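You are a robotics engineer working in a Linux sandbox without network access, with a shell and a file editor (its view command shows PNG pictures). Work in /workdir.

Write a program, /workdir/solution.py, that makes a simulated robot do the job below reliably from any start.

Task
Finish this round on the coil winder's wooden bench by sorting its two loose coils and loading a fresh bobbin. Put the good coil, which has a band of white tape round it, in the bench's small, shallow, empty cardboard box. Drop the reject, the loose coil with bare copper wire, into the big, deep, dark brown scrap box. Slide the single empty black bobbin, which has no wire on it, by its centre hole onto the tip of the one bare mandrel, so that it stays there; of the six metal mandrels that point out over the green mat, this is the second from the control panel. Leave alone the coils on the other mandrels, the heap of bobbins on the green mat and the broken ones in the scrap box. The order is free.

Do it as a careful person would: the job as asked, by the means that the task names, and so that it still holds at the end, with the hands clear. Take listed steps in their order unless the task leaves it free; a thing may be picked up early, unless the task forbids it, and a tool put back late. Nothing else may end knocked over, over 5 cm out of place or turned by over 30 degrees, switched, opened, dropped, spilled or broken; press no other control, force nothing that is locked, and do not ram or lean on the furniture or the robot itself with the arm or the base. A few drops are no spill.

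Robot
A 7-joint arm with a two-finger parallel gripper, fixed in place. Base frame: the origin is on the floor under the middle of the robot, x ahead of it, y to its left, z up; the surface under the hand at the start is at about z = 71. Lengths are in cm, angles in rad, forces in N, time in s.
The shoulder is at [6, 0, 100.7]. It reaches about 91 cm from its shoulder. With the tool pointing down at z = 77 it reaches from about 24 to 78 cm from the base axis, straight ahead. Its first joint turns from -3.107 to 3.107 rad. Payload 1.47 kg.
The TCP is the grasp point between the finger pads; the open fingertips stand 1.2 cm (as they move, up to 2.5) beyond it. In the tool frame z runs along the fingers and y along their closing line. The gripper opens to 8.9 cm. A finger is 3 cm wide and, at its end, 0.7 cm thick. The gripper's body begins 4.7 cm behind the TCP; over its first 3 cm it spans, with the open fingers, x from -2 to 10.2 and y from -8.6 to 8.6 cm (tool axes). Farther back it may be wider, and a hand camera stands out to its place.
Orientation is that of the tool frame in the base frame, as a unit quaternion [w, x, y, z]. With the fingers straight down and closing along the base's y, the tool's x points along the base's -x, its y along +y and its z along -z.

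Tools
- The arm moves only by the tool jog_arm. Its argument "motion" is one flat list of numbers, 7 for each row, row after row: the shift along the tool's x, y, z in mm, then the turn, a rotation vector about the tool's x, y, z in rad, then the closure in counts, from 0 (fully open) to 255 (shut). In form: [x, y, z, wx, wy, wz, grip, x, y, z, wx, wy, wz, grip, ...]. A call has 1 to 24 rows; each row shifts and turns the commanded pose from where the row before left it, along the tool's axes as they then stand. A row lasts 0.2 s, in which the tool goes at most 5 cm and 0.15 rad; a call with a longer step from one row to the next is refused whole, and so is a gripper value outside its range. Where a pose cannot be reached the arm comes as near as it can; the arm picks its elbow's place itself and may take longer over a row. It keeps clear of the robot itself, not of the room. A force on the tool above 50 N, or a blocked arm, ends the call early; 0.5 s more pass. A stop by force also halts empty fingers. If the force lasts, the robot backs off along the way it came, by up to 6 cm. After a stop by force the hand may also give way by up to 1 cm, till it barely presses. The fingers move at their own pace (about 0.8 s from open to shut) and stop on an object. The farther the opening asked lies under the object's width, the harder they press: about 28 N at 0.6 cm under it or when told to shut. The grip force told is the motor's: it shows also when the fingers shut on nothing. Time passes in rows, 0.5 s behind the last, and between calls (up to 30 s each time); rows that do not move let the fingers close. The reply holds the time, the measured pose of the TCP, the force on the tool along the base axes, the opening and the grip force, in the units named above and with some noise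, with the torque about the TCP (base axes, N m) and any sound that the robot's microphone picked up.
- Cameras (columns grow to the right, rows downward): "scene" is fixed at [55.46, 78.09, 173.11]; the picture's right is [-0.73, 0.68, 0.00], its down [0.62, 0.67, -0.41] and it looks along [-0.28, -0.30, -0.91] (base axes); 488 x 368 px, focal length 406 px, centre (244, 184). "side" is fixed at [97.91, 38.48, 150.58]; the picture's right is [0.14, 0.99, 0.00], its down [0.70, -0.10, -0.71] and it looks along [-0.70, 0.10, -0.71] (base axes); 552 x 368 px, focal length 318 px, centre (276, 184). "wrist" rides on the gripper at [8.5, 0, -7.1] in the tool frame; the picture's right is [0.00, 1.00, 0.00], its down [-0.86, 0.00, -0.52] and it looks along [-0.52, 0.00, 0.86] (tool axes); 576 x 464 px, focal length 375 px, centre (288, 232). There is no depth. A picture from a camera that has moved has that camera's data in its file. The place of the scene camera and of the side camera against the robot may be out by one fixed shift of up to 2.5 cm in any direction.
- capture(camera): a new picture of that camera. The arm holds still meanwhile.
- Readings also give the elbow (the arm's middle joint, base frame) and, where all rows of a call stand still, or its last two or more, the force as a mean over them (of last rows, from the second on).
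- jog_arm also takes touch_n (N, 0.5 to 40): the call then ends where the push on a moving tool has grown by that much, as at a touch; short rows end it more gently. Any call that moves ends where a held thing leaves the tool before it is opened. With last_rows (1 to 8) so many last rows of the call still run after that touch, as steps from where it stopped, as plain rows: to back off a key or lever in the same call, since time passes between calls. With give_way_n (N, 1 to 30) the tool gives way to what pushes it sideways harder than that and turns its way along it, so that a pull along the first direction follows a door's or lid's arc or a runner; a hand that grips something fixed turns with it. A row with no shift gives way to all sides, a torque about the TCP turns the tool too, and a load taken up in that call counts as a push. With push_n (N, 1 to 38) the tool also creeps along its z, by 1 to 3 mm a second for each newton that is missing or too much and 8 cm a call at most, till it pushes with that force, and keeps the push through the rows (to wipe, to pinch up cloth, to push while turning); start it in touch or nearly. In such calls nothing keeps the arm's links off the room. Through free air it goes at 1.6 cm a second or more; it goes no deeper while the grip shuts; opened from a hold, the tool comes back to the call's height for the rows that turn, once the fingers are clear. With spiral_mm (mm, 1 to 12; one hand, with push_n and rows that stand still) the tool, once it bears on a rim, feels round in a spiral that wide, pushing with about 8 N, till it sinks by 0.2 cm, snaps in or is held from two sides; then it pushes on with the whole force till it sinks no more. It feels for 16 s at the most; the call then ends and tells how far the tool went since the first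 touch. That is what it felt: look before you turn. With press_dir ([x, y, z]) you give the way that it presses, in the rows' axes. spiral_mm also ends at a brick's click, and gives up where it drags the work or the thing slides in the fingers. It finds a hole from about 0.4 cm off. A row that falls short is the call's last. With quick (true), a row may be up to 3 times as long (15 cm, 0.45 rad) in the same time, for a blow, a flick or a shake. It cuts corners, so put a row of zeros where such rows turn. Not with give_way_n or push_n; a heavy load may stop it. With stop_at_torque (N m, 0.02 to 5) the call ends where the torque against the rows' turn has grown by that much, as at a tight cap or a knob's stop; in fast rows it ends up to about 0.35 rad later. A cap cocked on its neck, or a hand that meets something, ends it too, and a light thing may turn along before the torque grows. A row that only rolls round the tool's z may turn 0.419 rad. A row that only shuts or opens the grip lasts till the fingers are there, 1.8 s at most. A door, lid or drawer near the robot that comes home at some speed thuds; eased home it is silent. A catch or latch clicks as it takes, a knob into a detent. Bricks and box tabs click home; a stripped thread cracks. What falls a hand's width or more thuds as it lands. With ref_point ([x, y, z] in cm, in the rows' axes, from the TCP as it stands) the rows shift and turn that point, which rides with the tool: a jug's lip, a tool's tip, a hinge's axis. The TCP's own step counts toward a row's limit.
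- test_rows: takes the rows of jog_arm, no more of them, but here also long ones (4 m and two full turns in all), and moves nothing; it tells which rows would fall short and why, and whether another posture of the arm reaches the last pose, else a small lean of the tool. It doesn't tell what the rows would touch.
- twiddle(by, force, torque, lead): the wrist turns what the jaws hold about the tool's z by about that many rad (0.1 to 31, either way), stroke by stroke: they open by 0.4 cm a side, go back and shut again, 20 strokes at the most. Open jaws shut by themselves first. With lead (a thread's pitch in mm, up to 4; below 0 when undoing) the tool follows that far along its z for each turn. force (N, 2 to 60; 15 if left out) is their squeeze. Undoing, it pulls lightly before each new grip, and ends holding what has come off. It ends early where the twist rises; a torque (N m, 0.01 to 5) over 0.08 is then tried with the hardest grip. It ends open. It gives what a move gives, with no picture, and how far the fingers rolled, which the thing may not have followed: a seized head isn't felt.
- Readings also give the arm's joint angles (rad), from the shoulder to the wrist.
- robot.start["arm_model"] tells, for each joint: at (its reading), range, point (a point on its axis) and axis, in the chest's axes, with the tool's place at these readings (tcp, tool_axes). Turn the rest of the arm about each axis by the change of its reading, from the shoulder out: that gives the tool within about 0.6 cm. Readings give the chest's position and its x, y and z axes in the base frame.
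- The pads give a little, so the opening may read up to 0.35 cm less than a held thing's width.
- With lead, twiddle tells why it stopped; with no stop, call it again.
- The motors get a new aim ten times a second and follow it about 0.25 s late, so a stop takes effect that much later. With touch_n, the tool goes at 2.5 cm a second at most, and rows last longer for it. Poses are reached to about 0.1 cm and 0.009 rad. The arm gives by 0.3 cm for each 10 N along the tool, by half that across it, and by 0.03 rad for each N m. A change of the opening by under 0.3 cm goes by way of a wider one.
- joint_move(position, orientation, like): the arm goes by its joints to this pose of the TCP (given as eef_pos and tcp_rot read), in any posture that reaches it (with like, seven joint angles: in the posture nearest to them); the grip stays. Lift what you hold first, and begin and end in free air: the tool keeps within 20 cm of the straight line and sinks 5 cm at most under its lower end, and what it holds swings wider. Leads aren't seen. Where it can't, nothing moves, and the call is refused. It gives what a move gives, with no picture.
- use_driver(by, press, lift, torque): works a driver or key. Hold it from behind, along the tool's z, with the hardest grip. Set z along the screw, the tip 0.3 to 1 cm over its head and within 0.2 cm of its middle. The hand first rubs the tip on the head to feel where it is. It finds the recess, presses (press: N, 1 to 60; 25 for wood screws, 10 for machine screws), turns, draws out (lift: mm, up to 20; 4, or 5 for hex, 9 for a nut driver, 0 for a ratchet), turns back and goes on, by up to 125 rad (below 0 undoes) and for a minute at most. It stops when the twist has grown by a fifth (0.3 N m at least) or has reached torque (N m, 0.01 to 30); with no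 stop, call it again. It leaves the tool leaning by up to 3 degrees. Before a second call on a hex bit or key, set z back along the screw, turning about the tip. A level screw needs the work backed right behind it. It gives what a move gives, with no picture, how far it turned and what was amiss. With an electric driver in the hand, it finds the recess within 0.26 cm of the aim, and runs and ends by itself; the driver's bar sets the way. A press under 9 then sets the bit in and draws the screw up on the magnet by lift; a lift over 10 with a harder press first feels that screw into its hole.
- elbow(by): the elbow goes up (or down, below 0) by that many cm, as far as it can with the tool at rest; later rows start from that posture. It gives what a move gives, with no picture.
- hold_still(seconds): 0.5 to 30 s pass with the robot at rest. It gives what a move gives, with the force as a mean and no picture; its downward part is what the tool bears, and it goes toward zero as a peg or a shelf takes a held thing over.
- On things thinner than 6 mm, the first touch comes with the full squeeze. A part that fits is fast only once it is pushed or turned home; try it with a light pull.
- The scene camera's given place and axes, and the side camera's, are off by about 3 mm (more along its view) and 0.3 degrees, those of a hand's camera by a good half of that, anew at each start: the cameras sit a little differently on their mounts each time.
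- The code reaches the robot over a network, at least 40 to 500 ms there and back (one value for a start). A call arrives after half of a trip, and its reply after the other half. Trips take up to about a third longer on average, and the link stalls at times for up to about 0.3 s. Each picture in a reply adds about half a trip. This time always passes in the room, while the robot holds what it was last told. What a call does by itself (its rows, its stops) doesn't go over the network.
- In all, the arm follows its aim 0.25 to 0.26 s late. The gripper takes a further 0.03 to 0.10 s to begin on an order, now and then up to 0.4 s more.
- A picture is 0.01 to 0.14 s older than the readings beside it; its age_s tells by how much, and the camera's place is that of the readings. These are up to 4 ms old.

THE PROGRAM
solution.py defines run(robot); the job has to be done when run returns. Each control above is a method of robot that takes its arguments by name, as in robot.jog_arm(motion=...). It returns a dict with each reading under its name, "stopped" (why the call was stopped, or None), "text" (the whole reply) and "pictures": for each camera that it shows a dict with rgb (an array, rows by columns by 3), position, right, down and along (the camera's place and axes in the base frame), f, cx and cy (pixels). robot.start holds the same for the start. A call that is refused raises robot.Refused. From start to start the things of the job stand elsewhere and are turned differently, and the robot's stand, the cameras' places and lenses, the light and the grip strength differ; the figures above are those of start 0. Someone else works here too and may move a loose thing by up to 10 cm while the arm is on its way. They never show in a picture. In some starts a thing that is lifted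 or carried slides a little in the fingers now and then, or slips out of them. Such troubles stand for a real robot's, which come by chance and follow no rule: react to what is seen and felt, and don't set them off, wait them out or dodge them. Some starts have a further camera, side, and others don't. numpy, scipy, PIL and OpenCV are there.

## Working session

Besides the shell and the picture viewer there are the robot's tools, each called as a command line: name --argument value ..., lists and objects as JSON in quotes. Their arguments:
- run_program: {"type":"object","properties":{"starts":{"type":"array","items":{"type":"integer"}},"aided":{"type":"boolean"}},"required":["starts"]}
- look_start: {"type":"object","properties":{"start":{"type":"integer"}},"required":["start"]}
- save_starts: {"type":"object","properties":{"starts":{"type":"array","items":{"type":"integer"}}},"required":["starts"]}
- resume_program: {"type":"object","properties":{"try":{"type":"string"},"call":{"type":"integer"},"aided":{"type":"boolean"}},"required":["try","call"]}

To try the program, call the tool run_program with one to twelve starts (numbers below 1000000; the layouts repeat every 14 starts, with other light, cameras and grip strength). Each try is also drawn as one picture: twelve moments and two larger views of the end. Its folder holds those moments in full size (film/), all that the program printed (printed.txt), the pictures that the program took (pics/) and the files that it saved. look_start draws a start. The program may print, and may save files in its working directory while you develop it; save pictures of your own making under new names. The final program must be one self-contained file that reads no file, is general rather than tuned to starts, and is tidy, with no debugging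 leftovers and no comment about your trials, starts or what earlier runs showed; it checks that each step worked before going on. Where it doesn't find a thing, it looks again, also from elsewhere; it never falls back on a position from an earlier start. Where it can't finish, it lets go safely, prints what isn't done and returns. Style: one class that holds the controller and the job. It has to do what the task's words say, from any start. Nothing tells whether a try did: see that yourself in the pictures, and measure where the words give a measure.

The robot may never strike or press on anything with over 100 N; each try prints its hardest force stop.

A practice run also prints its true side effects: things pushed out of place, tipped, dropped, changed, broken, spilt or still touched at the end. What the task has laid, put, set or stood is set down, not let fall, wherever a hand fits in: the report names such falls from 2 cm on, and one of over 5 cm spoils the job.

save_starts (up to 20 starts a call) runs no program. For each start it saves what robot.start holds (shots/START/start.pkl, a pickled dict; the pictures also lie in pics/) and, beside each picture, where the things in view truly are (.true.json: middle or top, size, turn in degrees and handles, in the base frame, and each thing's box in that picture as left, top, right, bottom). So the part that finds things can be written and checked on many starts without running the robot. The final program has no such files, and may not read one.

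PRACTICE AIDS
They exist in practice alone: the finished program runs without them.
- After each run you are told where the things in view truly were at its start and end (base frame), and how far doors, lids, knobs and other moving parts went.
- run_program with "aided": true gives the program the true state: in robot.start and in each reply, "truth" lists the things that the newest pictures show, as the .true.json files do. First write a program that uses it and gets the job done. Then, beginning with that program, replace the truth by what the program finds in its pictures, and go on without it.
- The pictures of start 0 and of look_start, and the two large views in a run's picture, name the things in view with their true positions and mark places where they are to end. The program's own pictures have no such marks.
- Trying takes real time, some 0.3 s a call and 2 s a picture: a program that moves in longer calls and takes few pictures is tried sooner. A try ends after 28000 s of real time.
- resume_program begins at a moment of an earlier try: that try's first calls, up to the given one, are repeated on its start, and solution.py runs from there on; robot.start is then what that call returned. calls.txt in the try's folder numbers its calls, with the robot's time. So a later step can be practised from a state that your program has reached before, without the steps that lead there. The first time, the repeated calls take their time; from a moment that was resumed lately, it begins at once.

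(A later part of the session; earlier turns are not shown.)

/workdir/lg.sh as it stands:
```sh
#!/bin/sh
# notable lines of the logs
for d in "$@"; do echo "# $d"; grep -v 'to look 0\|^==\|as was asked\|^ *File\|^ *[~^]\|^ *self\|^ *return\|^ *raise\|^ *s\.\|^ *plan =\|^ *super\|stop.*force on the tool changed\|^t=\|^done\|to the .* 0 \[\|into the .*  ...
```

run_program --starts '[206,218,229,235,249,264]' --aided true

```text
start 206: the program ran to its end; ended at 190 s after 121 calls; force stops 0; side effects: none; picture: runs/016_start206/film.png
truly, at the start (base frame, cm): taped coil middle [52.7, 43.6, 71.9], turned 130.0 degrees; empty packing box middle [41.8, 18.0, 74.5], turned 123.0 degrees; loosely wound reject coil middle [35.6, 39.7, 71.9], turned 54.0 degrees; brown scrap box middle [34.8, 68.9, 78.0], turned 39.0 degrees; empty bobbin middle [30.7, 31.3, 71.9], turned -91.0 degrees; second side A mandrel top [58.2, 54.6, 94.1], turned -45.0 degrees
truly, at the end (base frame, cm): taped coil middle [41.3, 17.8, 72.3], turned 102.0 degrees; empty packing box middle [41.8, 18.0, 74.5], turned 123.0 degrees; loosely wound reject coil middle [32.0, 66.8, 72.3], turned -51.0 degrees; brown scrap box middle [34.8, 68.9, 78.0], turned 39.0 degrees; empty bobbin middle [58.3, 54.7, 93.7], turned 44.0 degrees; second side A mandrel top [58.2, 54.6, 94.1], turned -45.0 degrees; wound coil middle [51.2, 61.7, 93.7], turned -45.0 degrees; wound coil middle [65.3, 47.5, 93.7], turned -45.0 degrees; tape strip length middle [54.2, 51.2, 80.0], turned to -0.0 degrees (shut 0.0, open 110.0); tape strip length middle [53.2, 52.3, 80.0], turned to 0.0 degrees (shut 0.0, open 110.0); tape strip length middle [56.2, 49.1, 80.0], turned to 0.0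 degrees (shut 0.0, open 110.0); tape strip length middle [55.9, 50.9, 80.0], turned to -0.0 degrees (shut 0.0, open 110.0); tape strip length middle [52.0, 53.2, 80.0], turned to -0.0 degrees (shut 0.0, open 110.0); tape strip length middle [55.0, 52.1, 80.0], turned to 0.0 degrees (shut 0.0, open 110.0); tape strip length middle [54.0, 53.2, 80.0], turned to 0.0 degrees (shut 0.0, open 110.0); tape strip length middle [57.0, 50.0, 80.0], turned to -0.0 degrees (shut 0.0, open 110.0)
truly, parts that move: tape strip length turns from 0 (shut) to 110 (open) degrees: -0.1 at the start, -0.1 to -0.1 on the way, -0.1 at the end; tape strip length turns from 0 (shut) to 110 (open) degrees: -0.1 at the start, -0.1 to -0.1 on the way, -0.1 at the end; tape strip length turns from 0 (shut) to 110 (open) degrees: -0.1 at the start, -0.1 to -0.1 on the way, -0.1 at the end; tape strip length turns from 0 (shut) to 110 (open) degrees: -0.1 at the start, -0.1 to -0.1 on the way, -0.1 at the end; emergency stop knob slides from 0 (shut) to 7 (open) mm: 0 at the start, 0 to 0 on the way, 0 at the end; yellow reset button slides from 0 (shut) to 4 (open) mm: -0 at the start, -0 to -0 on the way, -0 at the end; turret clamp lever turns from 0 (shut) to 55 (open) degrees: -0 at the start, -0 to -0 on the way, -0 at the end; red stop button slides from 0 (shut) to 4 (open) mm: -0 at the start, -0 to -0 on the way, -0 at the end
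done {'good coil', 'reject coil', 'empty bobbin'}
t=189 calls=103 pics=19

start 218: the program ran to its end; ended at 176 s after 123 calls; force stops 0; side effects: none; picture: runs/016_start218/film.png
truly, at the start (base frame, cm): taped coil middle [42.2, -37.4, 71.9], turned 56.0 degrees; empty packing box middle [28.8, -73.1, 74.5], turned 14.0 degrees; loosely wound reject coil middle [30.2, -14.8, 71.9], turned -170.0 degrees; brown scrap box middle [50.9, -6.2, 78.0], turned -76.0 degrees; empty bobbin middle [26.9, -31.2, 71.9], turned 131.0 degrees; second side A mandrel top [69.8, -32.6, 94.1], turned -90.0 degrees; emergency stop knob middle [71.0, 5.4, 94.6], slid to 0.0 (shut 0.0, open 0.7); yellow reset button middle [73.0, 1.3, 93.5], slid to -0.0 (shut 0.0, open 0.4); red stop button middle [74.1, -3.0, 93.3], slid to -0.0 (shut 0.0, open 0.4); broken bobbin middle [46.3, -10.6, 72.3], turned -80.0 degrees; broken bobbin middle [53.7, -6.4, 72.3], turned -40.0 degrees; turret clamp lever middle [72.2, -13.0, 91.4], turned to -0.0 degrees (shut 0.0, open 55.0); green start button middle [75.4, -7.5, 93.1], slid to -0.0 (shut 0.0, open 0.4); wound coil middle [69.8, -22.6, 93.7], turned -90.0 degrees; broken bobbin middle [56.5, -11.0, 72.3], turned 0.0 degrees; tape strip middle [60.7, -23.7, 80.0], turned -86.0 degrees
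truly, at the end (base frame, cm): taped coil middle [29.3, -75.6, 72.3], turned 33.0 degrees; empty packing box middle [28.8, -73.1, 74.5], turned 14.0 degrees; loosely wound reject coil middle [48.9, -6.7, 72.3], turned -98.0 degrees; brown scrap box middle [50.9, -6.2, 78.0], turned -76.0 degrees; empty bobbin middle [69.9, -32.6, 93.7], turned 2.0 degrees; second side A mandrel top [69.8, -32.6, 94.1], turned -90.0 degrees; wound coil middle [69.8, -22.6, 93.7], turned -90.0 degrees; wound coil middle [69.8, -42.6, 93.7], turned -90.0 degrees; tape strip length middle [64.5, -32.2, 80.0], turned to -0.0 degrees (shut 0.0, open 110.0); tape strip length middle [64.6, -30.7, 80.0], turned to 0.0 degrees (shut 0.0, open 110.0); tape strip length middle [65.5, -33.5, 80.0], turned to -0.0 degrees (shut 0.0, open 110.0); tape strip length middle [65.7, -32.1, 80.0], turned to 0.0 degrees (shut 0.0, open 110.0); tape strip length middle [65.8, -30.6, 80.0], turned to 0.0 degrees (shut 0.0, open 110.0); tape strip length middle [65.6, -35.0, 80.0], turned to -0.0 degrees (shut 0.0, open 110.0); tape strip length middle [65.6, -29.1, 80.0], turned to 0.0 degrees (shut 0.0, open 110.0); tape strip length middle [66.7, -33.4, 80.0], turned to 0.0 degrees (shut 0.0, open 110.0)
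truly, parts that move: emergency stop knob slides from 0 (shut) to 7 (open) mm: 0 at the start, 0 to 0 on the way, 0 at the end; yellow reset button slides from 0 (shut) to 4 (open) mm: -0 at the start, -0 to -0 on the way, -0 at the end; red stop button slides from 0 (shut) to 4 (open) mm: -0 at the start, -0 to -0 on the way, -0 at the end; turret clamp lever turns from 0 (shut) to 55 (open) degrees: -0 at the start, -0 to -0 on the way, -0 at the end; green start button slides from 0 (shut) to 4 (open) mm: -0 at the start, -0 to -0 on the way, -0 at the end; tape strip length turns from 0 (shut) to 110 (open) degrees: -0.1 at the start, -0.1 to -0.1 on the way, -0.1 at the end; tape strip length turns from 0 (shut) to 110 (open) degrees: -0.1 at the start, -0.1 to -0.1 on the way, -0.1 at the end; tape strip length turns from 0 (shut) to 110 (open) degrees: 0.1 at the start, 0.1 to 0.1 on the way, 0.1 at the end
done {'good coil', 'empty bobbin', 'reject coil'}
t=176 calls=105 pics=19

start 229: the program ran to its end; ended at 88 s after 60 calls; force stops 0; side effects: reject coil is still touched; picture: runs/016_start229/film.png
truly, at the start (base frame, cm): taped coil middle [41.8, 65.0, 71.9], turned -174.0 degrees; empty packing box middle [65.9, 45.7, 74.5], turned -140.0 degrees; loosely wound reject coil middle [18.7, 52.9, 71.9], turned -51.0 degrees; brown scrap box middle [4.8, 68.7, 78.0], turned 87.0 degrees; empty bobbin middle [36.5, 48.6, 71.9], turned 72.0 degrees; second side A mandrel top [37.6, 79.8, 94.1], turned 0.0 degrees; emergency stop knob middle [-0.5, 81.0, 94.6], slid to 0.0 (shut 0.0, open 0.7); yellow reset button middle [3.7, 83.0, 93.5], slid to -0.0 (shut 0.0, open 0.4); red stop button middle [7.9, 84.1, 93.3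], slid to -0.0 (shut 0.0, open 0.4)
truly, at the end (base frame, cm): taped coil middle [68.4, 47.6, 72.3], turned -145.0 degrees; empty packing box middle [65.9, 45.8, 74.5], turned -140.0 degrees; loosely wound reject coil middle [2.8, 70.5, 91.8], turned -27.0 degrees; brown scrap box middle [4.8, 68.7, 78.0], turned 87.0 degrees; empty bobbin middle [36.5, 48.6, 71.9], turned 72.0 degrees; second side A mandrel top [37.6, 79.8, 94.1], turned 0.0 degrees; emergency stop knob middle [-0.5, 81.0, 94.6], slid to 0.0 (shut 0.0, open 0.7); yellow reset button middle [3.7, 83.0, 93.5], slid to -0.0 (shut 0.0, open 0.4); red stop button middle [7.9, 84.1, 93.3], slid to -0.0 (shut 0.0, open 0.4); green start button middle [12.5, 85.4, 93.1], slid to -0.0 (shut 0.0, open 0.4); turret clamp lever middle [18.0, 82.2, 91.4], turned to -0.0 degrees (shut 0.0, open 55.0); broken bobbin middle [2.2, 69.7, 72.3], turned 124.0 degrees; broken bobbin middle [0.7, 74.8, 72.3], turned 163.0 degrees; broken bobbin middle [10.5, 71.7, 72.3], turned 83.0 degrees; wound coil middle [27.6, 79.8, 93.7], turned 0.0 degrees; scale tare button middle [-34.2, 74.1, 78.2], slid to -0.0 (shut 0.0, open 0.2)
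truly, parts that move: emergency stop knob slides from 0 (shut) to 7 (open) mm: 0 at the start, 0 to 0 on the way, 0 at the end; yellow reset button slides from 0 (shut) to 4 (open) mm: -0 at the start, -0 to -0 on the way, -0 at the end; red stop button slides from 0 (shut) to 4 (open) mm: -0 at the start, -0 to -0 on the way, -0 at the end; turret clamp lever turns from 0 (shut) to 55 (open) degrees: -0 at the start, -0 to -0 on the way, -0 at the end; green start button slides from 0 (shut) to 4 (open) mm: -0 at the start, -0 to -0 on the way, -0 at the end; tape strip length turns from 0 (shut) to 110 (open) degrees: -0 at the start, -0.1 to -0 on the way, -0.1 at the end; tape strip length turns from 0 (shut) to 110 (open) degrees: -0 at the start, -0 to -0 on the way, -0 at the end; tape strip length turns from 0 (shut) to 110 (open) degrees: 0 at the start, 0 to 0 on the way, 0 at the end
reject coil: the hand met something on the way into the scrap box
CRASH SystemError: holding
t=87 calls=48 pics=13

start 235: the program ran to its end; ended at 85 s after 56 calls; force stops 0; side effects: reject coil is still touched; picture: runs/016_start235/film.png
truly, at the start (base frame, cm): taped coil middle [48.4, -42.1, 71.9], turned 82.0 degrees; empty packing box middle [29.0, -58.6, 74.5], turned -114.0 degrees; loosely wound reject coil middle [43.9, -24.0, 71.9], turned -87.0 degrees; brown scrap box middle [60.0, -9.8, 78.0], turned -2.0 degrees; empty bobbin middle [27.6, -36.2, 71.9], turned 106.0 degrees; second side A mandrel top [69.8, -37.6, 94.1], turned -90.0 degrees
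truly, at the end (base frame, cm): taped coil middle [29.0, -58.6, 72.3], turned -2.0 degrees; empty packing box middle [29.0, -58.6, 74.5], turned -114.0 degrees; loosely wound reject coil middle [60.2, -7.7, 92.0], turned -25.0 degrees; brown scrap box middle [60.0, -9.8, 78.0], turned -2.0 degrees; empty bobbin middle [27.6, -36.2, 71.9], turned 106.0 degrees; second side A mandrel top [69.8, -37.6, 94.1], turned -90.0 degrees; yellow reset button middle [73.0, -3.7, 93.5], slid to -0.0 (shut 0.0, open 0.4); emergency stop knob middle [71.0, 0.4, 94.6], slid to 0.0 (shut 0.0, open 0.7); red stop button middle [74.1, -8.0, 93.3], slid to -0.0 (shut 0.0, open 0.4); green start button middle [75.4, -12.5, 93.1], slid to -0.0 (shut 0.0, open 0.4); turret clamp lever middle [72.2, -18.0, 91.4], turned to -0.0 degrees (shut 0.0, open 55.0); broken bobbin middle [60.9, -7.2, 72.3], turned 34.0 degrees; wound coil middle [69.8, -27.6, 93.7], turned -90.0 degrees; broken bobbin middle [66.1, -5.7, 72.3], turned 74.0 degrees; broken bobbin middle [63.0, -15.5, 72.3], turned -6.0 degrees; wound coil middle [93.5, -27.6, 100.7], turned -90.0 degrees
truly, parts that move: tape strip length turns from 0 (shut) to 110 (open) degrees: -0.1 at the start, -0.1 to -0.1 on the way, -0.1 at the end; tape strip length turns from 0 (shut) to 110 (open) degrees: -0.1 at the start, -0.1 to -0.1 on the way, -0.1 at the end; tape strip length turns from 0 (shut) to 110 (open) degrees: -0.1 at the start, -0.1 to -0.1 on the way, -0.1 at the end; tape strip length turns from 0 (shut) to 110 (open) degrees: -0.1 at the start, -0.1 to -0.1 on the way, -0.1 at the end; emergency stop knob slides from 0 (shut) to 7 (open) mm: 0 at the start, 0 to 0 on the way, 0 at the end; yellow reset button slides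 from 0 (shut) to 4 (open) mm: -0 at the start, -0 to -0 on the way, -0 at the end; turret clamp lever turns from 0 (shut) to 55 (open) degrees: -0 at the start, -0 to -0 on the way, -0 at the end; red stop button slides from 0 (shut) to 4 (open) mm: -0 at the start, -0 to -0 on the way, -0 at the end
reject coil: the hand met something on the way into the scrap box
CRASH SystemError: holding
t=85 calls=44 pics=13

start 249: the program ran to its end; ended at 88 s after 60 calls; force stops 0; side effects: reject coil is still touched; picture: runs/016_start249/film.png
truly, at the start (base frame, cm): taped coil middle [48.4, -42.1, 71.9], turned 82.0 degrees; empty packing box middle [29.0, -58.6, 74.5], turned -114.0 degrees; loosely wound reject coil middle [43.9, -24.0, 71.9], turned -87.0 degrees; brown scrap box middle [60.0, -9.8, 78.0], turned -2.0 degrees; empty bobbin middle [27.6, -36.2, 71.9], turned 106.0 degrees; second side A mandrel top [69.8, -37.6, 94.1], turned -90.0 degrees; emergency stop knob middle [71.0, 0.4, 94.6], slid to 0.0 (shut 0.0, open 0.7); yellow reset button middle [73.0, -3.7, 93.5], slid to -0.0 (shut 0.0, open 0.4); red stop button middle [74.1, -8.0, 93.3], slid to -0.0 (shut 0.0, open 0.4); turret clamp lever middle [72.2, -18.0, 91.4], turned to -0.0 degrees (shut 0.0, open 55.0); green start button middle [75.4, -12.5, 93.1], slid to -0.0 (shut 0.0, open 0.4); wound coil middle [69.8, -27.6, 93.7], turned -90.0 degrees
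truly, at the end (base frame, cm): taped coil middle [29.0, -58.6, 72.3], turned -2.0 degrees; empty packing box middle [29.0, -58.6, 74.5], turned -114.0 degrees; loosely wound reject coil middle [60.2, -7.6, 91.9], turned -24.0 degrees; brown scrap box middle [60.0, -9.8, 78.0], turned -2.0 degrees; empty bobbin middle [27.6, -36.2, 71.9], turned 106.0 degrees; second side A mandrel top [69.8, -37.6, 94.1], turned -90.0 degrees; yellow reset button middle [73.0, -3.7, 93.5], slid to -0.0 (shut 0.0, open 0.4); emergency stop knob middle [71.0, 0.4, 94.6], slid to 0.0 (shut 0.0, open 0.7); red stop button middle [74.1, -8.0, 93.3], slid to -0.0 (shut 0.0, open 0.4); turret clamp lever middle [72.2, -18.0, 91.4], turned to -0.0 degrees (shut 0.0, open 55.0); green start button middle [75.4, -12.5, 93.1], slid to -0.0 (shut 0.0, open 0.4); broken bobbin middle [61.1, -7.2, 72.3], turned 34.0 degrees; wound coil middle [69.8, -27.6, 93.7], turned -90.0 degrees; broken bobbin middle [66.1, -5.7, 72.3], turned 74.0 degrees; broken bobbin middle [63.0, -15.5, 72.3], turned -6.0 degrees; wound coil middle [93.5, -27.6, 100.7], turned -90.0 degrees
truly, parts that move: emergency stop knob slides from 0 (shut) to 7 (open) mm: 0 at the start, 0 to 0 on the way, 0 at the end; yellow reset button slides from 0 (shut) to 4 (open) mm: -0 at the start, -0 to -0 on the way, -0 at the end; red stop button slides from 0 (shut) to 4 (open) mm: -0 at the start, -0 to -0 on the way, -0 at the end; turret clamp lever turns from 0 (shut) to 55 (open) degrees: -0 at the start, -0 to -0 on the way, -0 at the end; green start button slides from 0 (shut) to 4 (open) mm: -0 at the start, -0 to -0 on the way, -0 at the end; tape strip length turns from 0 (shut) to 110 (open) degrees: -0.1 at the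 start, -0.1 to -0.1 on the way, -0.1 at the end; tape strip length turns from 0 (shut) to 110 (open) degrees: -0.1 at the start, -0.1 to -0.1 on the way, -0.1 at the end; tape strip length turns from 0 (shut) to 110 (open) degrees: 0.1 at the start, 0.1 to 0.1 on the way, 0.1 at the end
reject coil: the hand met something on the way into the scrap box
CRASH SystemError: holding
t=88 calls=48 pics=13

start 264: the program ran to its end; ended at 81 s after 57 calls; force stops 0; side effects: reject coil is still touched; picture: runs/016_start264/film.png
truly, at the start (base frame, cm): taped coil middle [42.7, 45.2, 71.9], turned -46.0 degrees; empty packing box middle [68.1, 33.7, 74.5], turned 180.0 degrees; loosely wound reject coil middle [16.6, 39.9, 71.9], turned -47.0 degrees; brown scrap box middle [7.1, 58.2, 78.0], turned 67.0 degrees; empty bobbin middle [37.2, 33.9, 71.9], turned -124.0 degrees; second side A mandrel top [37.6, 74.8, 94.1], turned 0.0 degrees; wound coil middle [27.6, 74.8, 93.7], turned 0.0 degrees
truly, at the end (base frame, cm): taped coil middle [69.5, 34.8, 72.3], turned -68.0 degrees; empty packing box middle [68.1, 33.7, 74.5], turned 180.0 degrees; loosely wound reject coil middle [5.4, 58.9, 91.8], turned 0.0 degrees; brown scrap box middle [7.1, 58.2, 78.0], turned 67.0 degrees; empty bobbin middle [37.2, 33.9, 71.9], turned -124.0 degrees; second side A mandrel top [37.6, 74.8, 94.1], turned 0.0 degrees; emergency stop knob middle [-0.5, 76.0, 94.6], slid to 0.0 (shut 0.0, open 0.7); yellow reset button middle [3.7, 78.0, 93.5], slid to -0.0 (shut 0.0, open 0.4); red stop button middle [7.9, 79.1, 93.3], slid to -0.0 (shut 0.0, open 0.4); broken bobbin middle [4.9, 60.0, 72.3], turned 103.0 degrees; turret clamp lever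 middle [18.0, 77.2, 91.4], turned to -0.0 degrees (shut 0.0, open 55.0); broken bobbin middle [5.4, 65.3, 72.3], turned 143.0 degrees; green start button middle [12.5, 80.4, 93.1], slid to -0.0 (shut 0.0, open 0.4); broken bobbin middle [13.4, 59.0, 72.3], turned 63.0 degrees; wound coil middle [27.6, 74.8, 93.7], turned 0.0 degrees; scale tare button middle [-34.2, 69.1, 78.2], slid to -0.0 (shut 0.0, open 0.2)
truly, parts that move: turret clamp lever turns from 0 (shut) to 55 (open) degrees: -0 at the start, -0 to -0 on the way, -0 at the end; emergency stop knob slides from 0 (shut) to 7 (open) mm: 0 at the start, 0 to 0 on the way, 0 at the end; yellow reset button slides from 0 (shut) to 4 (open) mm: -0 at the start, -0 to -0 on the way, -0 at the end; red stop button slides from 0 (shut) to 4 (open) mm: -0 at the start, -0 to -0 on the way, -0 at the end; green start button slides from 0 (shut) to 4 (open) mm: -0 at the start, -0 to -0 on the way, -0 at the end; tape strip length turns from 0 (shut) to 110 (open) degrees: -0.1 at the start, -0.1 to -0.1 on the way, -0.1 at the end; tape strip length turns from 0 (shut) to 110 (open) degrees: -0.1 at the start, -0.1 to -0.1 on the way, -0.1 at the end; tape strip length turns from 0 (shut) to 110 (open) degrees: -0.1 at the start, -0.1 to -0.1 on the way, -0.1 at the end
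reject coil: the hand met something on the way into the scrap box
CRASH SystemError: holding
t=81 calls=45 pics=13
```

```bash
cd /workdir; ./lg.sh runs/016_*
```

```text
# runs/016_start206
 to the mandrel 1 [12.77 7.3 93.7 ] tw -0.0 lean 1.57 room 2.7 [ 0.94 0.26 -0.07 2.21 0.38 -0.13 -0.3 ]
 held [-0.04 0. 1.7 ] {'centre': [53.8, 50.2, 93.5], 'yaw': -55.0, 'tilt': 90
 press [-0.68 -0.77 -0. ] push 14.4 [-2.6 -1.3 -1.4] [ 0.67 0.95 0.22 1.77 0.01 -1.14 -0.18]
 depth 0.89 90
 press [-0.12 -0.23 -0.11] push 25.3 [-3. -2.9 0.7] [ 0.66 0.94 0.22 1.79 0.01 -1.16 -0.18]
 depth 2.02 91
# runs/016_start218
 held [0.01 0. 1.68] {'centre': [63.5, -32.5, 93.7], 'yaw': 154.0, 'tilt': 90
 press [-1.18 0.01 -0.01] push 12.1 [-3.4 -1. -1.1] [-0.09 0.65 -0.66 1.98 2.53 1.28 -2.48]
 depth 0.78 90
 press [-0.3 -0.02 -0.03] push 26.3 [-9.5 -1.2 0. ] [-0.08 0.65 -0.68 2. 2.53 1.29 -2.48]
 depth 1.98 91
# runs/016_start229
reject coil: the hand met something on the way into the scrap box
Traceback (most recent call last):
RuntimeError: the hand met something on the way into the scrap box

During handling of the above exception, another exception occurred:

Traceback (most recent call last):
SystemError: holding

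CRASH SystemError: holding
# runs/016_start235
reject coil: the hand met something on the way into the scrap box
Traceback (most recent call last):
RuntimeError: the hand met something on the way into the scrap box

During handling of the above exception, another exception occurred:

Traceback (most recent call last):
SystemError: holding

CRASH SystemError: holding
# runs/016_start249
reject coil: the hand met something on the way into the scrap box
Traceback (most recent call last):
RuntimeError: the hand met something on the way into the scrap box

During handling of the above exception, another exception occurred:

Traceback (most recent call last):
SystemError: holding

CRASH SystemError: holding
# runs/016_start264
reject coil: the hand met something on the way into the scrap box
Traceback (most recent call last):
RuntimeError: the hand met something on the way into the scrap box

During handling of the above exception, another exception occurred:

Traceback (most recent call last):
SystemError: holding

CRASH SystemError: holding
```

```bash
cd /workdir && ls && cat build.sh && cat src/10_head.py src/20_geom.py
```

```text
__pycache__
build.sh
dev
lg.sh
mont.py
pics
runs
shots
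solution.py
src
start0
summ.py
#!/bin/sh
cat src/*.py "$@" > solution.py
python3 -m py_compile solution.py
"""Finish a round on the coil winder's bench: box the good coil, scrap the reject, load a bobbin.

Lengths are in cm, angles in rad.  A pose is a pair (position, 3x3 axes).  The bench frame has its
origin at the green mat's front corner on the panel's side, x along the mat, y into the machine.
"""
from itertools import product
from types import SimpleNamespace

import cv2
import numpy as np
from scipy.optimize import least_squares
from scipy.spatial.transform import Rotation

UP = np.array([0.0, 0.0, 1.0])
QUARTER = np.pi / 2

# The workplace, in the bench frame.
BENCH_Z, MAT_Z = 71.0, 80.0
MANDREL_TIP = (12.77, 8.8, 93.7)
FIXTURES = [  # x, y and z ranges
    ((0, 66), (0, 40), (71, 80)),  # the plate under the mat
    ((-5, 80), (8.6, 14), (91, 97)),  # the row of mandrels
    ((-5, 80), (12.5, 60), (71, 100)),  # the turret and its frame
    ((-5, 80), (22, 60), (71, 115)),  # the wire guides
    ((-9.5, -5), (8, 25), (88.5, 98)),  # the clamp lever
    ((-33, -9), (8.5, 40), (86, 100)),  # the control panel's buttons
    ((-33, -9), (12, 40), (100, 118)),  # its screen
]
PACKING = SimpleNamespace(name="packing box", inner=(16.2, 11.9), outer=(19.3, 16.2), rim=78.0, floor=71.4)
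SCRAP = SimpleNamespace(name="scrap box", inner=(16.9, 20.4), outer=(21.1, 26.6), rim=85.0, floor=71.4)
FLANGE, PART_HEIGHT = (2.52, 2.36), 1.9
GOOD, REJECT, BOBBIN = "good coil", "reject coil", "empty bobbin"

# The hand and the arm.
CAMERA = np.array([8.46, 0.0, -7.1])
FULL_GAP, PICK_GAP, RELEASE_GAP = 8.89, 4.6, 3.7
FINGERTIP = 2.52  # beyond the TCP, with a part between the pads
STAND = [((-16, 16), (-15, 15), (0, 74.5)), ((-2, 14), (-8, 8), (74, 108))]  # base frame
MAX_STRETCH, MAX_TWIST = 63.0, 2.7
ROW_SHIFT, ROW_TURN, CALL_ROWS = 3.0, 0.12, 24
HOP = np.array([0.5, 0.6, 0.8, 0.8, 1.0, 0.9, 2.0])  # the most that each joint turns in one joint move
MARGIN = 2.5


# ---------------------------------------------------------------- geometry

def heading(angle):
    """The level unit vector, or vectors, of this heading."""
    return np.stack([np.cos(angle), np.sin(angle), np.zeros_like(angle, dtype=float)], -1)


def wrap(angle, period=2 * np.pi):
    return (angle + period / 2) % period - period / 2


def bearing(vector):
    return np.arctan2(vector[..., 1], vector[..., 0])


def turn(rotation_vector):
    return Rotation.from_rotvec(rotation_vector).as_matrix()


def turn_between(axes_a, axes_b):
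    """The rotation vector that takes the first axes into the second."""
    return Rotation.from_matrix(axes_b @ axes_a.T).as_rotvec()


def angle_between(axes_a, axes_b):
    return np.linalg.norm(turn_between(axes_a, axes_b))


def hand_axes(yaw, swing=(0.0, 0.0, 0.0)):
    """Fingers down and the camera toward `yaw`; then the fingers swing toward the level vector
    `swing`, by as many rad as that is long."""
    down = np.column_stack([heading(yaw), heading(yaw - QUARTER), -UP])
    return turn(np.cross(swing, UP)) @ down


def hand_yaw(axes):
    """The yaw that hand_axes was given."""
    return np.arctan2(axes[1, 0] + axes[0, 1], axes[0, 0] - axes[1, 1])


def hand_spheres(gap):
    """Spheres (x, y, z, radius; tool frame) that fill the fingers, the hand and the wrist."""
    tip = np.interp(gap, [2.5, 4.7, 6.8, FULL_GAP], [FINGERTIP, 2.34, 1.92, 1.22])
    pad, elbow = gap / 2, 4.5 + 0.36 * gap
    half = [(x, pad + 0.3, tip - 0.4, 0.42) for x in (-1.1, 0, 1.1)]
    for x in (-0.85, 0.85):
        half += [(x, pad + 0.65, tip - 1.7, 0.7), (x, pad + 0.65, tip - 3.1, 0.7), (x, pad + 0.8, tip - 4.5, 0.9),
                 (x, (pad + 0.8 + elbow) / 2, (tip - 9.3) / 2, 0.9), (x, elbow, -4.8, 0.9)]
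    half += [(0, 3.1, -6.8, 2.2), (0, 2, -9.5, 3.3), (0, 1.5, -12.5, 3.9)]
    middle = [(0, 0, -6.8, 2.2), (0, 0, -16.5, 5.2), (0, 0, -20.5, 5.0), (0, 0, -24.7, 5.5),
              (5.3, 0, -10, 1.8), (8.6, 0, -8.7, 2.5)]
    return np.array(half + [(x, -y, z, r) for x, y, z, r in half] + middle)


def block(origin, yaw, ranges):
    """An upright solid, given by its x, y and z ranges in a level frame."""
    axes = turn(yaw * UP)
    ranges = np.array(ranges, float)
    centre = np.array([origin[0], origin[1], 0]) + axes @ ranges.mean(1)
    return centre, axes, np.ptp(ranges, axis=1) / 2


def box_walls(box):
    (ix, iy), (ox, oy) = np.divide(box.inner, 2), np.divide(box.outer, 2)
    spans = [((ix, ox), (-oy, oy)), ((-ox, -ix), (-oy, oy)), ((-ox, ox), (iy, oy)), ((-ox, ox), (-oy, -iy))]
    return [block(box.centre, box.yaw, (x, y, (BENCH_Z, box.rim))) for x, y in spans]


def part_block(part):
    return block(part.centre, part.yaw, ((-1.3, 1.3), (-1.3, 1.3), part.centre[2] + np.array([-1.3, 1.3])))


def in_box(box, point, margin=0.0):
    """Whether the point lies within the box's walls, widened by the margin."""
    local = (point - box.centre) @ turn(box.yaw * UP)
    return np.all(np.abs(local[..., :2]) < np.divide(box.inner, 2) + margin, axis=-1)


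def distance_to(solids, points):
    nearest = np.full(points.shape[:-1], np.inf)
    for centre, axes, half in solids:
        over = np.abs((points - centre) @ axes) - half
        distance = np.linalg.norm(np.maximum(over, 0), axis=-1) + np.minimum(over.max(-1), 0)
        nearest = np.minimum(nearest, distance)
    return nearest


def clearance(poses, gap, solids):
    """The free room round the hand in each of the poses."""
    spheres = hand_spheres(gap)
    positions, axes = (np.array(column) for column in zip(*poses))
    centres = positions[:, None] + spheres[:, :3] @ axes.transpose(0, 2, 1)
    return (distance_to(solids, centres) - spheres[:, 3]).min(1)


def view_pose(target, distance, yaw, slant, tilt):
    """The pose whose camera sees the target from this distance.  The line of sight leans by `slant`
    and the fingers by `tilt`, both from straight down toward `yaw`."""
    axes = hand_axes(yaw, heading(yaw) * tilt)
    sight = heading(yaw) * np.sin(slant) - UP * np.cos(slant)
    return target - distance * sight - axes @ CAMERA, axes


def backed(pose, distance):
    """The pose drawn back along the fingers."""
    return pose[0] - distance * pose[1][:, 2], pose[1]


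def raised(pose, height):
    return pose[0] + max(0, height - pose[0][2]) * UP, pose[1]


def line(start, goal, step):
    """The poses on the straight way to the goal, a row apart."""
    shift, spin = goal[0] - start[0], turn_between(start[1], goal[1])
    count = int(max(np.linalg.norm(shift) / step, np.linalg.norm(spin) / ROW_TURN)) + 1
    return [(start[0] + t * shift, turn(t * spin) @ start[1]) for t in np.arange(1, count + 1) / count]
```

```bash
cd /workdir && cat src/50_motion.py
```

```text
class CoilRound:
    """The arm's controller and the job.  A step that goes wrong raises RuntimeError."""

    def __init__(self, robot):
        self.robot = robot
        start, model = robot.start, robot.start["arm_model"]
        chest, chest_axes = np.array(start["chest position"]), np.array(start["chest axes"])
        self.pivots, self.hinges = chest + model["point"] @ chest_axes, model["axis"] @ chest_axes
        self.model_pose = chest + model["tcp"] @ chest_axes, (model["tool_axes"] @ chest_axes).T
        self.model_joints = np.array(model["at"])
        self.limits = np.transpose(model["range"]) + [[0.15], [-0.15]]
        self.shoulder = self.pivots[1]
        self.closure = 0
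        self.holding = False
        self.corner = self.yaw = None
        self.boxes = {}
        self.parts = []
        self.done = set()
        self.way_out = []
        self.note(start)

    # ------------------------------------------------------------ plain moves

    def note(self, reply):
        w, x, y, z = reply["tcp_rot"]
        self.pose = np.array(reply["eef_pos"]), Rotation.from_quat([x, y, z, w]).as_matrix()
        self.gap = reply["finger_gap"]
        self.joints = np.array(reply["joint angles"])
        self.force = np.array(reply.get("mean force", reply["wrist_force"]))
        self.aim = self.pose
        if self.holding and self.gap < 1.2:
            self.holding = False
            raise RuntimeError("the part slipped out of the fingers")

    def rows(self, poses):
        rows, (position, axes) = [], self.aim
        for next_position, next_axes in poses:
            rows += [*10 * (next_position - position) @ axes,
                     *Rotation.from_matrix(axes.T @ next_axes).as_rotvec(), self.closure]
            position, axes = next_position, next_axes
        return [float(number) for number in rows]

    def jog(self, poses, **options):
        """One call through the poses; returns why it was stopped, or None."""
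        reply = self.robot.jog_arm(motion=self.rows(poses), **options)
        self.note(reply)
        if not reply["stopped"]:
            self.aim = poses[-1]
        return reply["stopped"]

    def move(self, goal, step=ROW_SHIFT, **options):
        """Go straight to the goal; with touch_n, True tells that a touch ended the move.
        The aim is trimmed by a part of the miss that is left."""
        poses = line(self.aim, goal, step)
        for first in range(0, len(poses), CALL_ROWS):
            stopped = self.jog(poses[first:first + CALL_ROWS], **options)
            if stopped and options:
                return True
            miss, skew = self.pose[0] - self.aim[0], turn_between(self.aim[1], self.pose[1])
            if stopped or np.linalg.norm(miss) > 1 or np.linalg.norm(skew) > 0.06:
                self.aim = self.pose
                raise RuntimeError(f"the arm fell short of its path ({stopped})")
            self.aim = self.aim[0] + 0.4 * miss, turn(0.4 * skew) @ self.aim[1]
        return False

    def settle(self, goal, tolerance=0.08):
        """Move to the goal, and again until the measured pose meets it."""
        for _ in range(5):
            self.move(goal, step=1.0)
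            if np.linalg.norm(self.pose[0] - goal[0]) < tolerance and angle_between(self.pose[1], goal[1]) < 0.012:
                return

    def set_gap(self, gap):
        closure = round(255 * (1 - gap / FULL_GAP))
        if closure != self.closure:
            self.holding = False
            self.closure = closure
            self.jog([self.aim])

    def picture(self, camera="wrist"):
        picture = SimpleNamespace(**self.robot.capture(camera=camera)["pictures"][camera])
        picture.pose, picture.gap = (self.pose, self.gap) if camera == "wrist" else (None, None)
        return picture

    # ------------------------------------------------------------ planned moves

    def on_bench(self, x, y, z):
        """A point of the bench frame in the base frame."""
        return self.corner + x * heading(self.yaw) + y * heading(self.yaw + QUARTER) + (z - MAT_Z) * UP

    def solids(self, without=None):
        solids = [block(self.corner, self.yaw, ranges) for ranges in FIXTURES]
        solids += [block((0, 0), 0, ranges) for ranges in STAND]
        for box in self.boxes.values():
            solids += box_walls(box)
        return solids + [part_block(part) for part in self.parts if part is not without]

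    def twist(self, pose):
        """The hand's yaw against the arm's; the last joint's stops lie near plus and minus pi."""
        return wrap(hand_yaw(pose[1]) - bearing(pose[0] - self.shoulder))

    def in_reach(self, pose):
        """A quick test of the wrist's distance from the shoulder, and of the twist."""
        position, axes = pose
        arm = position - 24.7 * axes[:, 2] - self.shoulder
        along = arm @ axes[:, 2]
        stretch = np.hypot(along, np.linalg.norm(arm - along * axes[:, 2]) - 7.6)
        return stretch < MAX_STRETCH and abs(self.twist(pose)) < MAX_TWIST

    def effort(self, pose):
        """A small cost for turning far and for coming near the last joint's stops."""
        twist = self.twist(pose)
        return 0.1 * abs(twist + self.joints[6]) + 0.3 * max(0, abs(twist) - 2)

    def skeleton(self, joints):
        """The TCP's pose at these joint angles, and a point on each joint's axis."""
        axes, shift, points = np.eye(3), np.zeros(3), []
        for pivot, step in zip(self.pivots, turn(self.hinges * (joints - self.model_joints)[:, None])):
            points.append(axes @ pivot + shift)
            shift = shift + axes @ (pivot - step @ pivot)
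            axes = axes @ step
        return (axes @ self.model_pose[0] + shift, axes @ self.model_pose[1]), points

    def posture(self, pose, seed):
        """Joint angles near the seed that reach the pose, or None."""
        def miss(joints):
            position, axes = self.skeleton(joints)[0]
            return np.r_[position - pose[0], 30 * turn_between(pose[1], axes),
                         (joints - seed) * [0.03, 0.03, 0.5, 0.03, 0.03, 0.03, 0.03]]

        seed = np.clip(seed, self.limits[0] + 0.01, self.limits[1] - 0.01)
        fit = least_squares(miss, seed, bounds=self.limits, ftol=1e-3, max_nfev=60)
        return fit.x if np.linalg.norm(fit.fun[:6]) < 0.2 else None

    def postures(self, plan):
        """Elbow-up postures for the plan's first pose from which the others are in easy reach."""
        twist, azimuth = self.twist(plan[0]), bearing(plan[0][0] - self.shoulder)
        seeds = [(azimuth, 0.4, 0, 1.7, 0, 0.9, -twist)]
        if plan[0][1][2, 2] > -0.7:
            seeds += [(azimuth - 0.7 * swivel, 0.7, swivel, 1.7, 2.3 * side, 0.9, -2.4 * side)
                      for swivel in (0, 0.4, -0.4, 0.8, -0.8) for side in (1, -1)]
        found = []
        for seed in seeds:
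            along = [self.posture(plan[0], np.array(seed))]
            for pose in plan[1:]:
                along.append(None if along[-1] is None else self.posture(pose, along[-1]))
            if along[-1] is not None and along[0][5] > -0.5 and np.abs(np.diff(along, axis=0)).max(initial=0) < 1:
                joints, bend, roll = along[0], np.min(along, axis=0)[5], np.abs(along)[:, [4, 6]].max()
                cost = 0.3 * np.abs(joints - self.joints).max() + abs(joints[2])
                if abs(joints[2]) < 1:
                    found.append((cost + 5 * max(0, 0.5 - bend) + 5 * max(0, roll - 2.6), joints))
        return [joints for _, joints in sorted(found, key=lambda option: option[0])]

    def detours(self, goal, joints):
        """Lists of postures that lead to the goal: at once, over the top, by the open bench."""
        yield [joints]
        for height in (85, 91, 98, 107):
            leave = [self.posture(raised(self.pose, height), self.joints)] if self.pose[0][2] < height - 2 else []
            enter = [self.posture(raised(goal, height), joints)] if goal[0][2] < height - 2 else []
            for stations in (leave, enter, leave + enter):
                yield stations + [joints]
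        for height, x in product((92, 104), (12, -6, 30)):
            place = self.on_bench(x, -22, height)
            leave, enter = (self.posture(raised(backed(pose, 5), height - 4), seed)
                            for pose, seed in ((self.pose, self.joints), (goal, joints)))
            hubs = [self.posture((place, pose[1]), seed) for pose, seed in ((self.pose, self.joints), (goal, joints))]
            for stations in (hubs[:1], hubs[1:], [leave], [enter], [leave, enter], [leave, *hubs, enter]):
                yield stations + [joints]

    def arm_clearance(self, path, solids):
        """The least free room round the hand and the forearm in these postures."""
        poses, points = zip(*(self.skeleton(joints) for joints in path))
        points = np.array(points)
        forearm = points[:, 5] + np.linspace(0, 0.6, 4)[:, None, None] * (points[:, 3] - points[:, 5])
        return min(clearance(poses, self.gap, solids).min(), distance_to(solids, forearm).min() - 6)

    def route(self, goal, joints):
        """The postures, a short joint move apart, of a clear way to the goal, or None."""
        solids = self.solids() + [block(self.corner, self.yaw, ((-60, 90), (-40, 40), (60, BENCH_Z + 1.5)))]
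        room = min(MARGIN, self.arm_clearance([self.joints, joints], solids) - 0.4)
        for stations in self.detours(goal, joints):
            if any(station is None for station in stations):
                continue
            hops = [self.joints]
            for station in stations:
                hops += list(np.linspace(hops[-1], station, int(np.max(np.abs(station - hops[-1]) / HOP)) + 2)[1:])
            if all(self.arm_clearance(np.linspace(*leg, 14), solids) >= room for leg in zip(hops, hops[1:])):
                return hops[1:]
        return None

    def travel(self, plans, purpose):
        """Go to the first pose of the first plan, a list of poses, that the arm can carry out."""
        self.back_out()
        for plan in plans[:15]:
            for joints in self.postures(plan):
                hops = self.route(plan[0], joints)
                if hops and all(self.hop(plan[0] if hop is hops[-1] else self.skeleton(hop)[0], hop) for hop in hops):
                    return plan
        raise RuntimeError(f"no clear way {purpose}")

    def back_out(self):
        """Leave a tight place the way the hand came."""
        while self.way_out:
            self.move(self.way_out.pop())

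    def hop(self, pose, joints):
        """One short joint move; False if the arm refuses it or takes another posture."""
        x, y, z, w = Rotation.from_matrix(pose[1]).as_quat().tolist()
        try:
            reply = self.robot.joint_move(position=pose[0].tolist(), orientation=[w, x, y, z], like=joints.tolist())
        except self.robot.Refused:
            return False
        self.note(reply)
        if reply["stopped"] or np.linalg.norm(self.pose[0] - pose[0]) > 1:
            raise RuntimeError(f"the arm fell short of its path ({reply['stopped']})")
        self.aim = pose
        return np.abs(self.joints - joints).max() < 0.4

    def look(self, target, views, avoid=()):
        """A wrist picture of the target from the cheapest of the views (cost, distance, yaw, slant,
        tilt) that is free, in reach and not near a camera place in `avoid`."""
        solids, options = self.solids(), []
        screens = [solid for solid in solids if distance_to([solid], target) > 0.5]
        for cost, *view in views:
            pose = view_pose(target, *view)
            eye = pose[0] + pose[1] @ CAMERA
            if not self.in_reach(pose) or clearance([pose], self.gap, solids)[0] < MARGIN:
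                continue
            sight = target + np.linspace(0.08, 1, 40)[:, None] * (eye - target)
            cost += 3 * max(0, 1.5 - distance_to(screens, sight).min()) + self.effort(pose)
            cost += sum(max(0, 3 - np.linalg.norm(eye - place) / 6) for place in avoid)
            options.append((cost, pose))
        options.sort(key=lambda option: option[0])
        self.travel([[pose] for _, pose in options], "to look")
        return self.picture()

    def look_down(self, x, y, distance=44.0, avoid=()):
        """An overview of the bench round this point of the bench frame."""
        views = [(abs(side) + abs(slant - 0.2) + 0.05 * nearer, distance - nearer, self.yaw + QUARTER + side,
                  slant, slant + 0.5)
                 for side in (0, -0.5, 0.5, -1, 1) for slant in (0.2, 0.45, -0.1, -0.4) for nearer in (0, 8)]
        return self.look(self.on_bench(x, y, BENCH_Z + 2), views, avoid)

    def look_aslant(self, centre, avoid=()):
        """A close picture of a part that shows its core between the flanges."""
        views = [(cost, distance, yaw, slant, 0.0) for yaw in np.arange(24) * np.pi / 12
                 for cost, distance, slant in ((0, 22, -0.82), (0.5, 32, -0.8), (1.5, 26, -0.55), (3, 26, -0.25))]
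        return self.look(centre, views, avoid)
```

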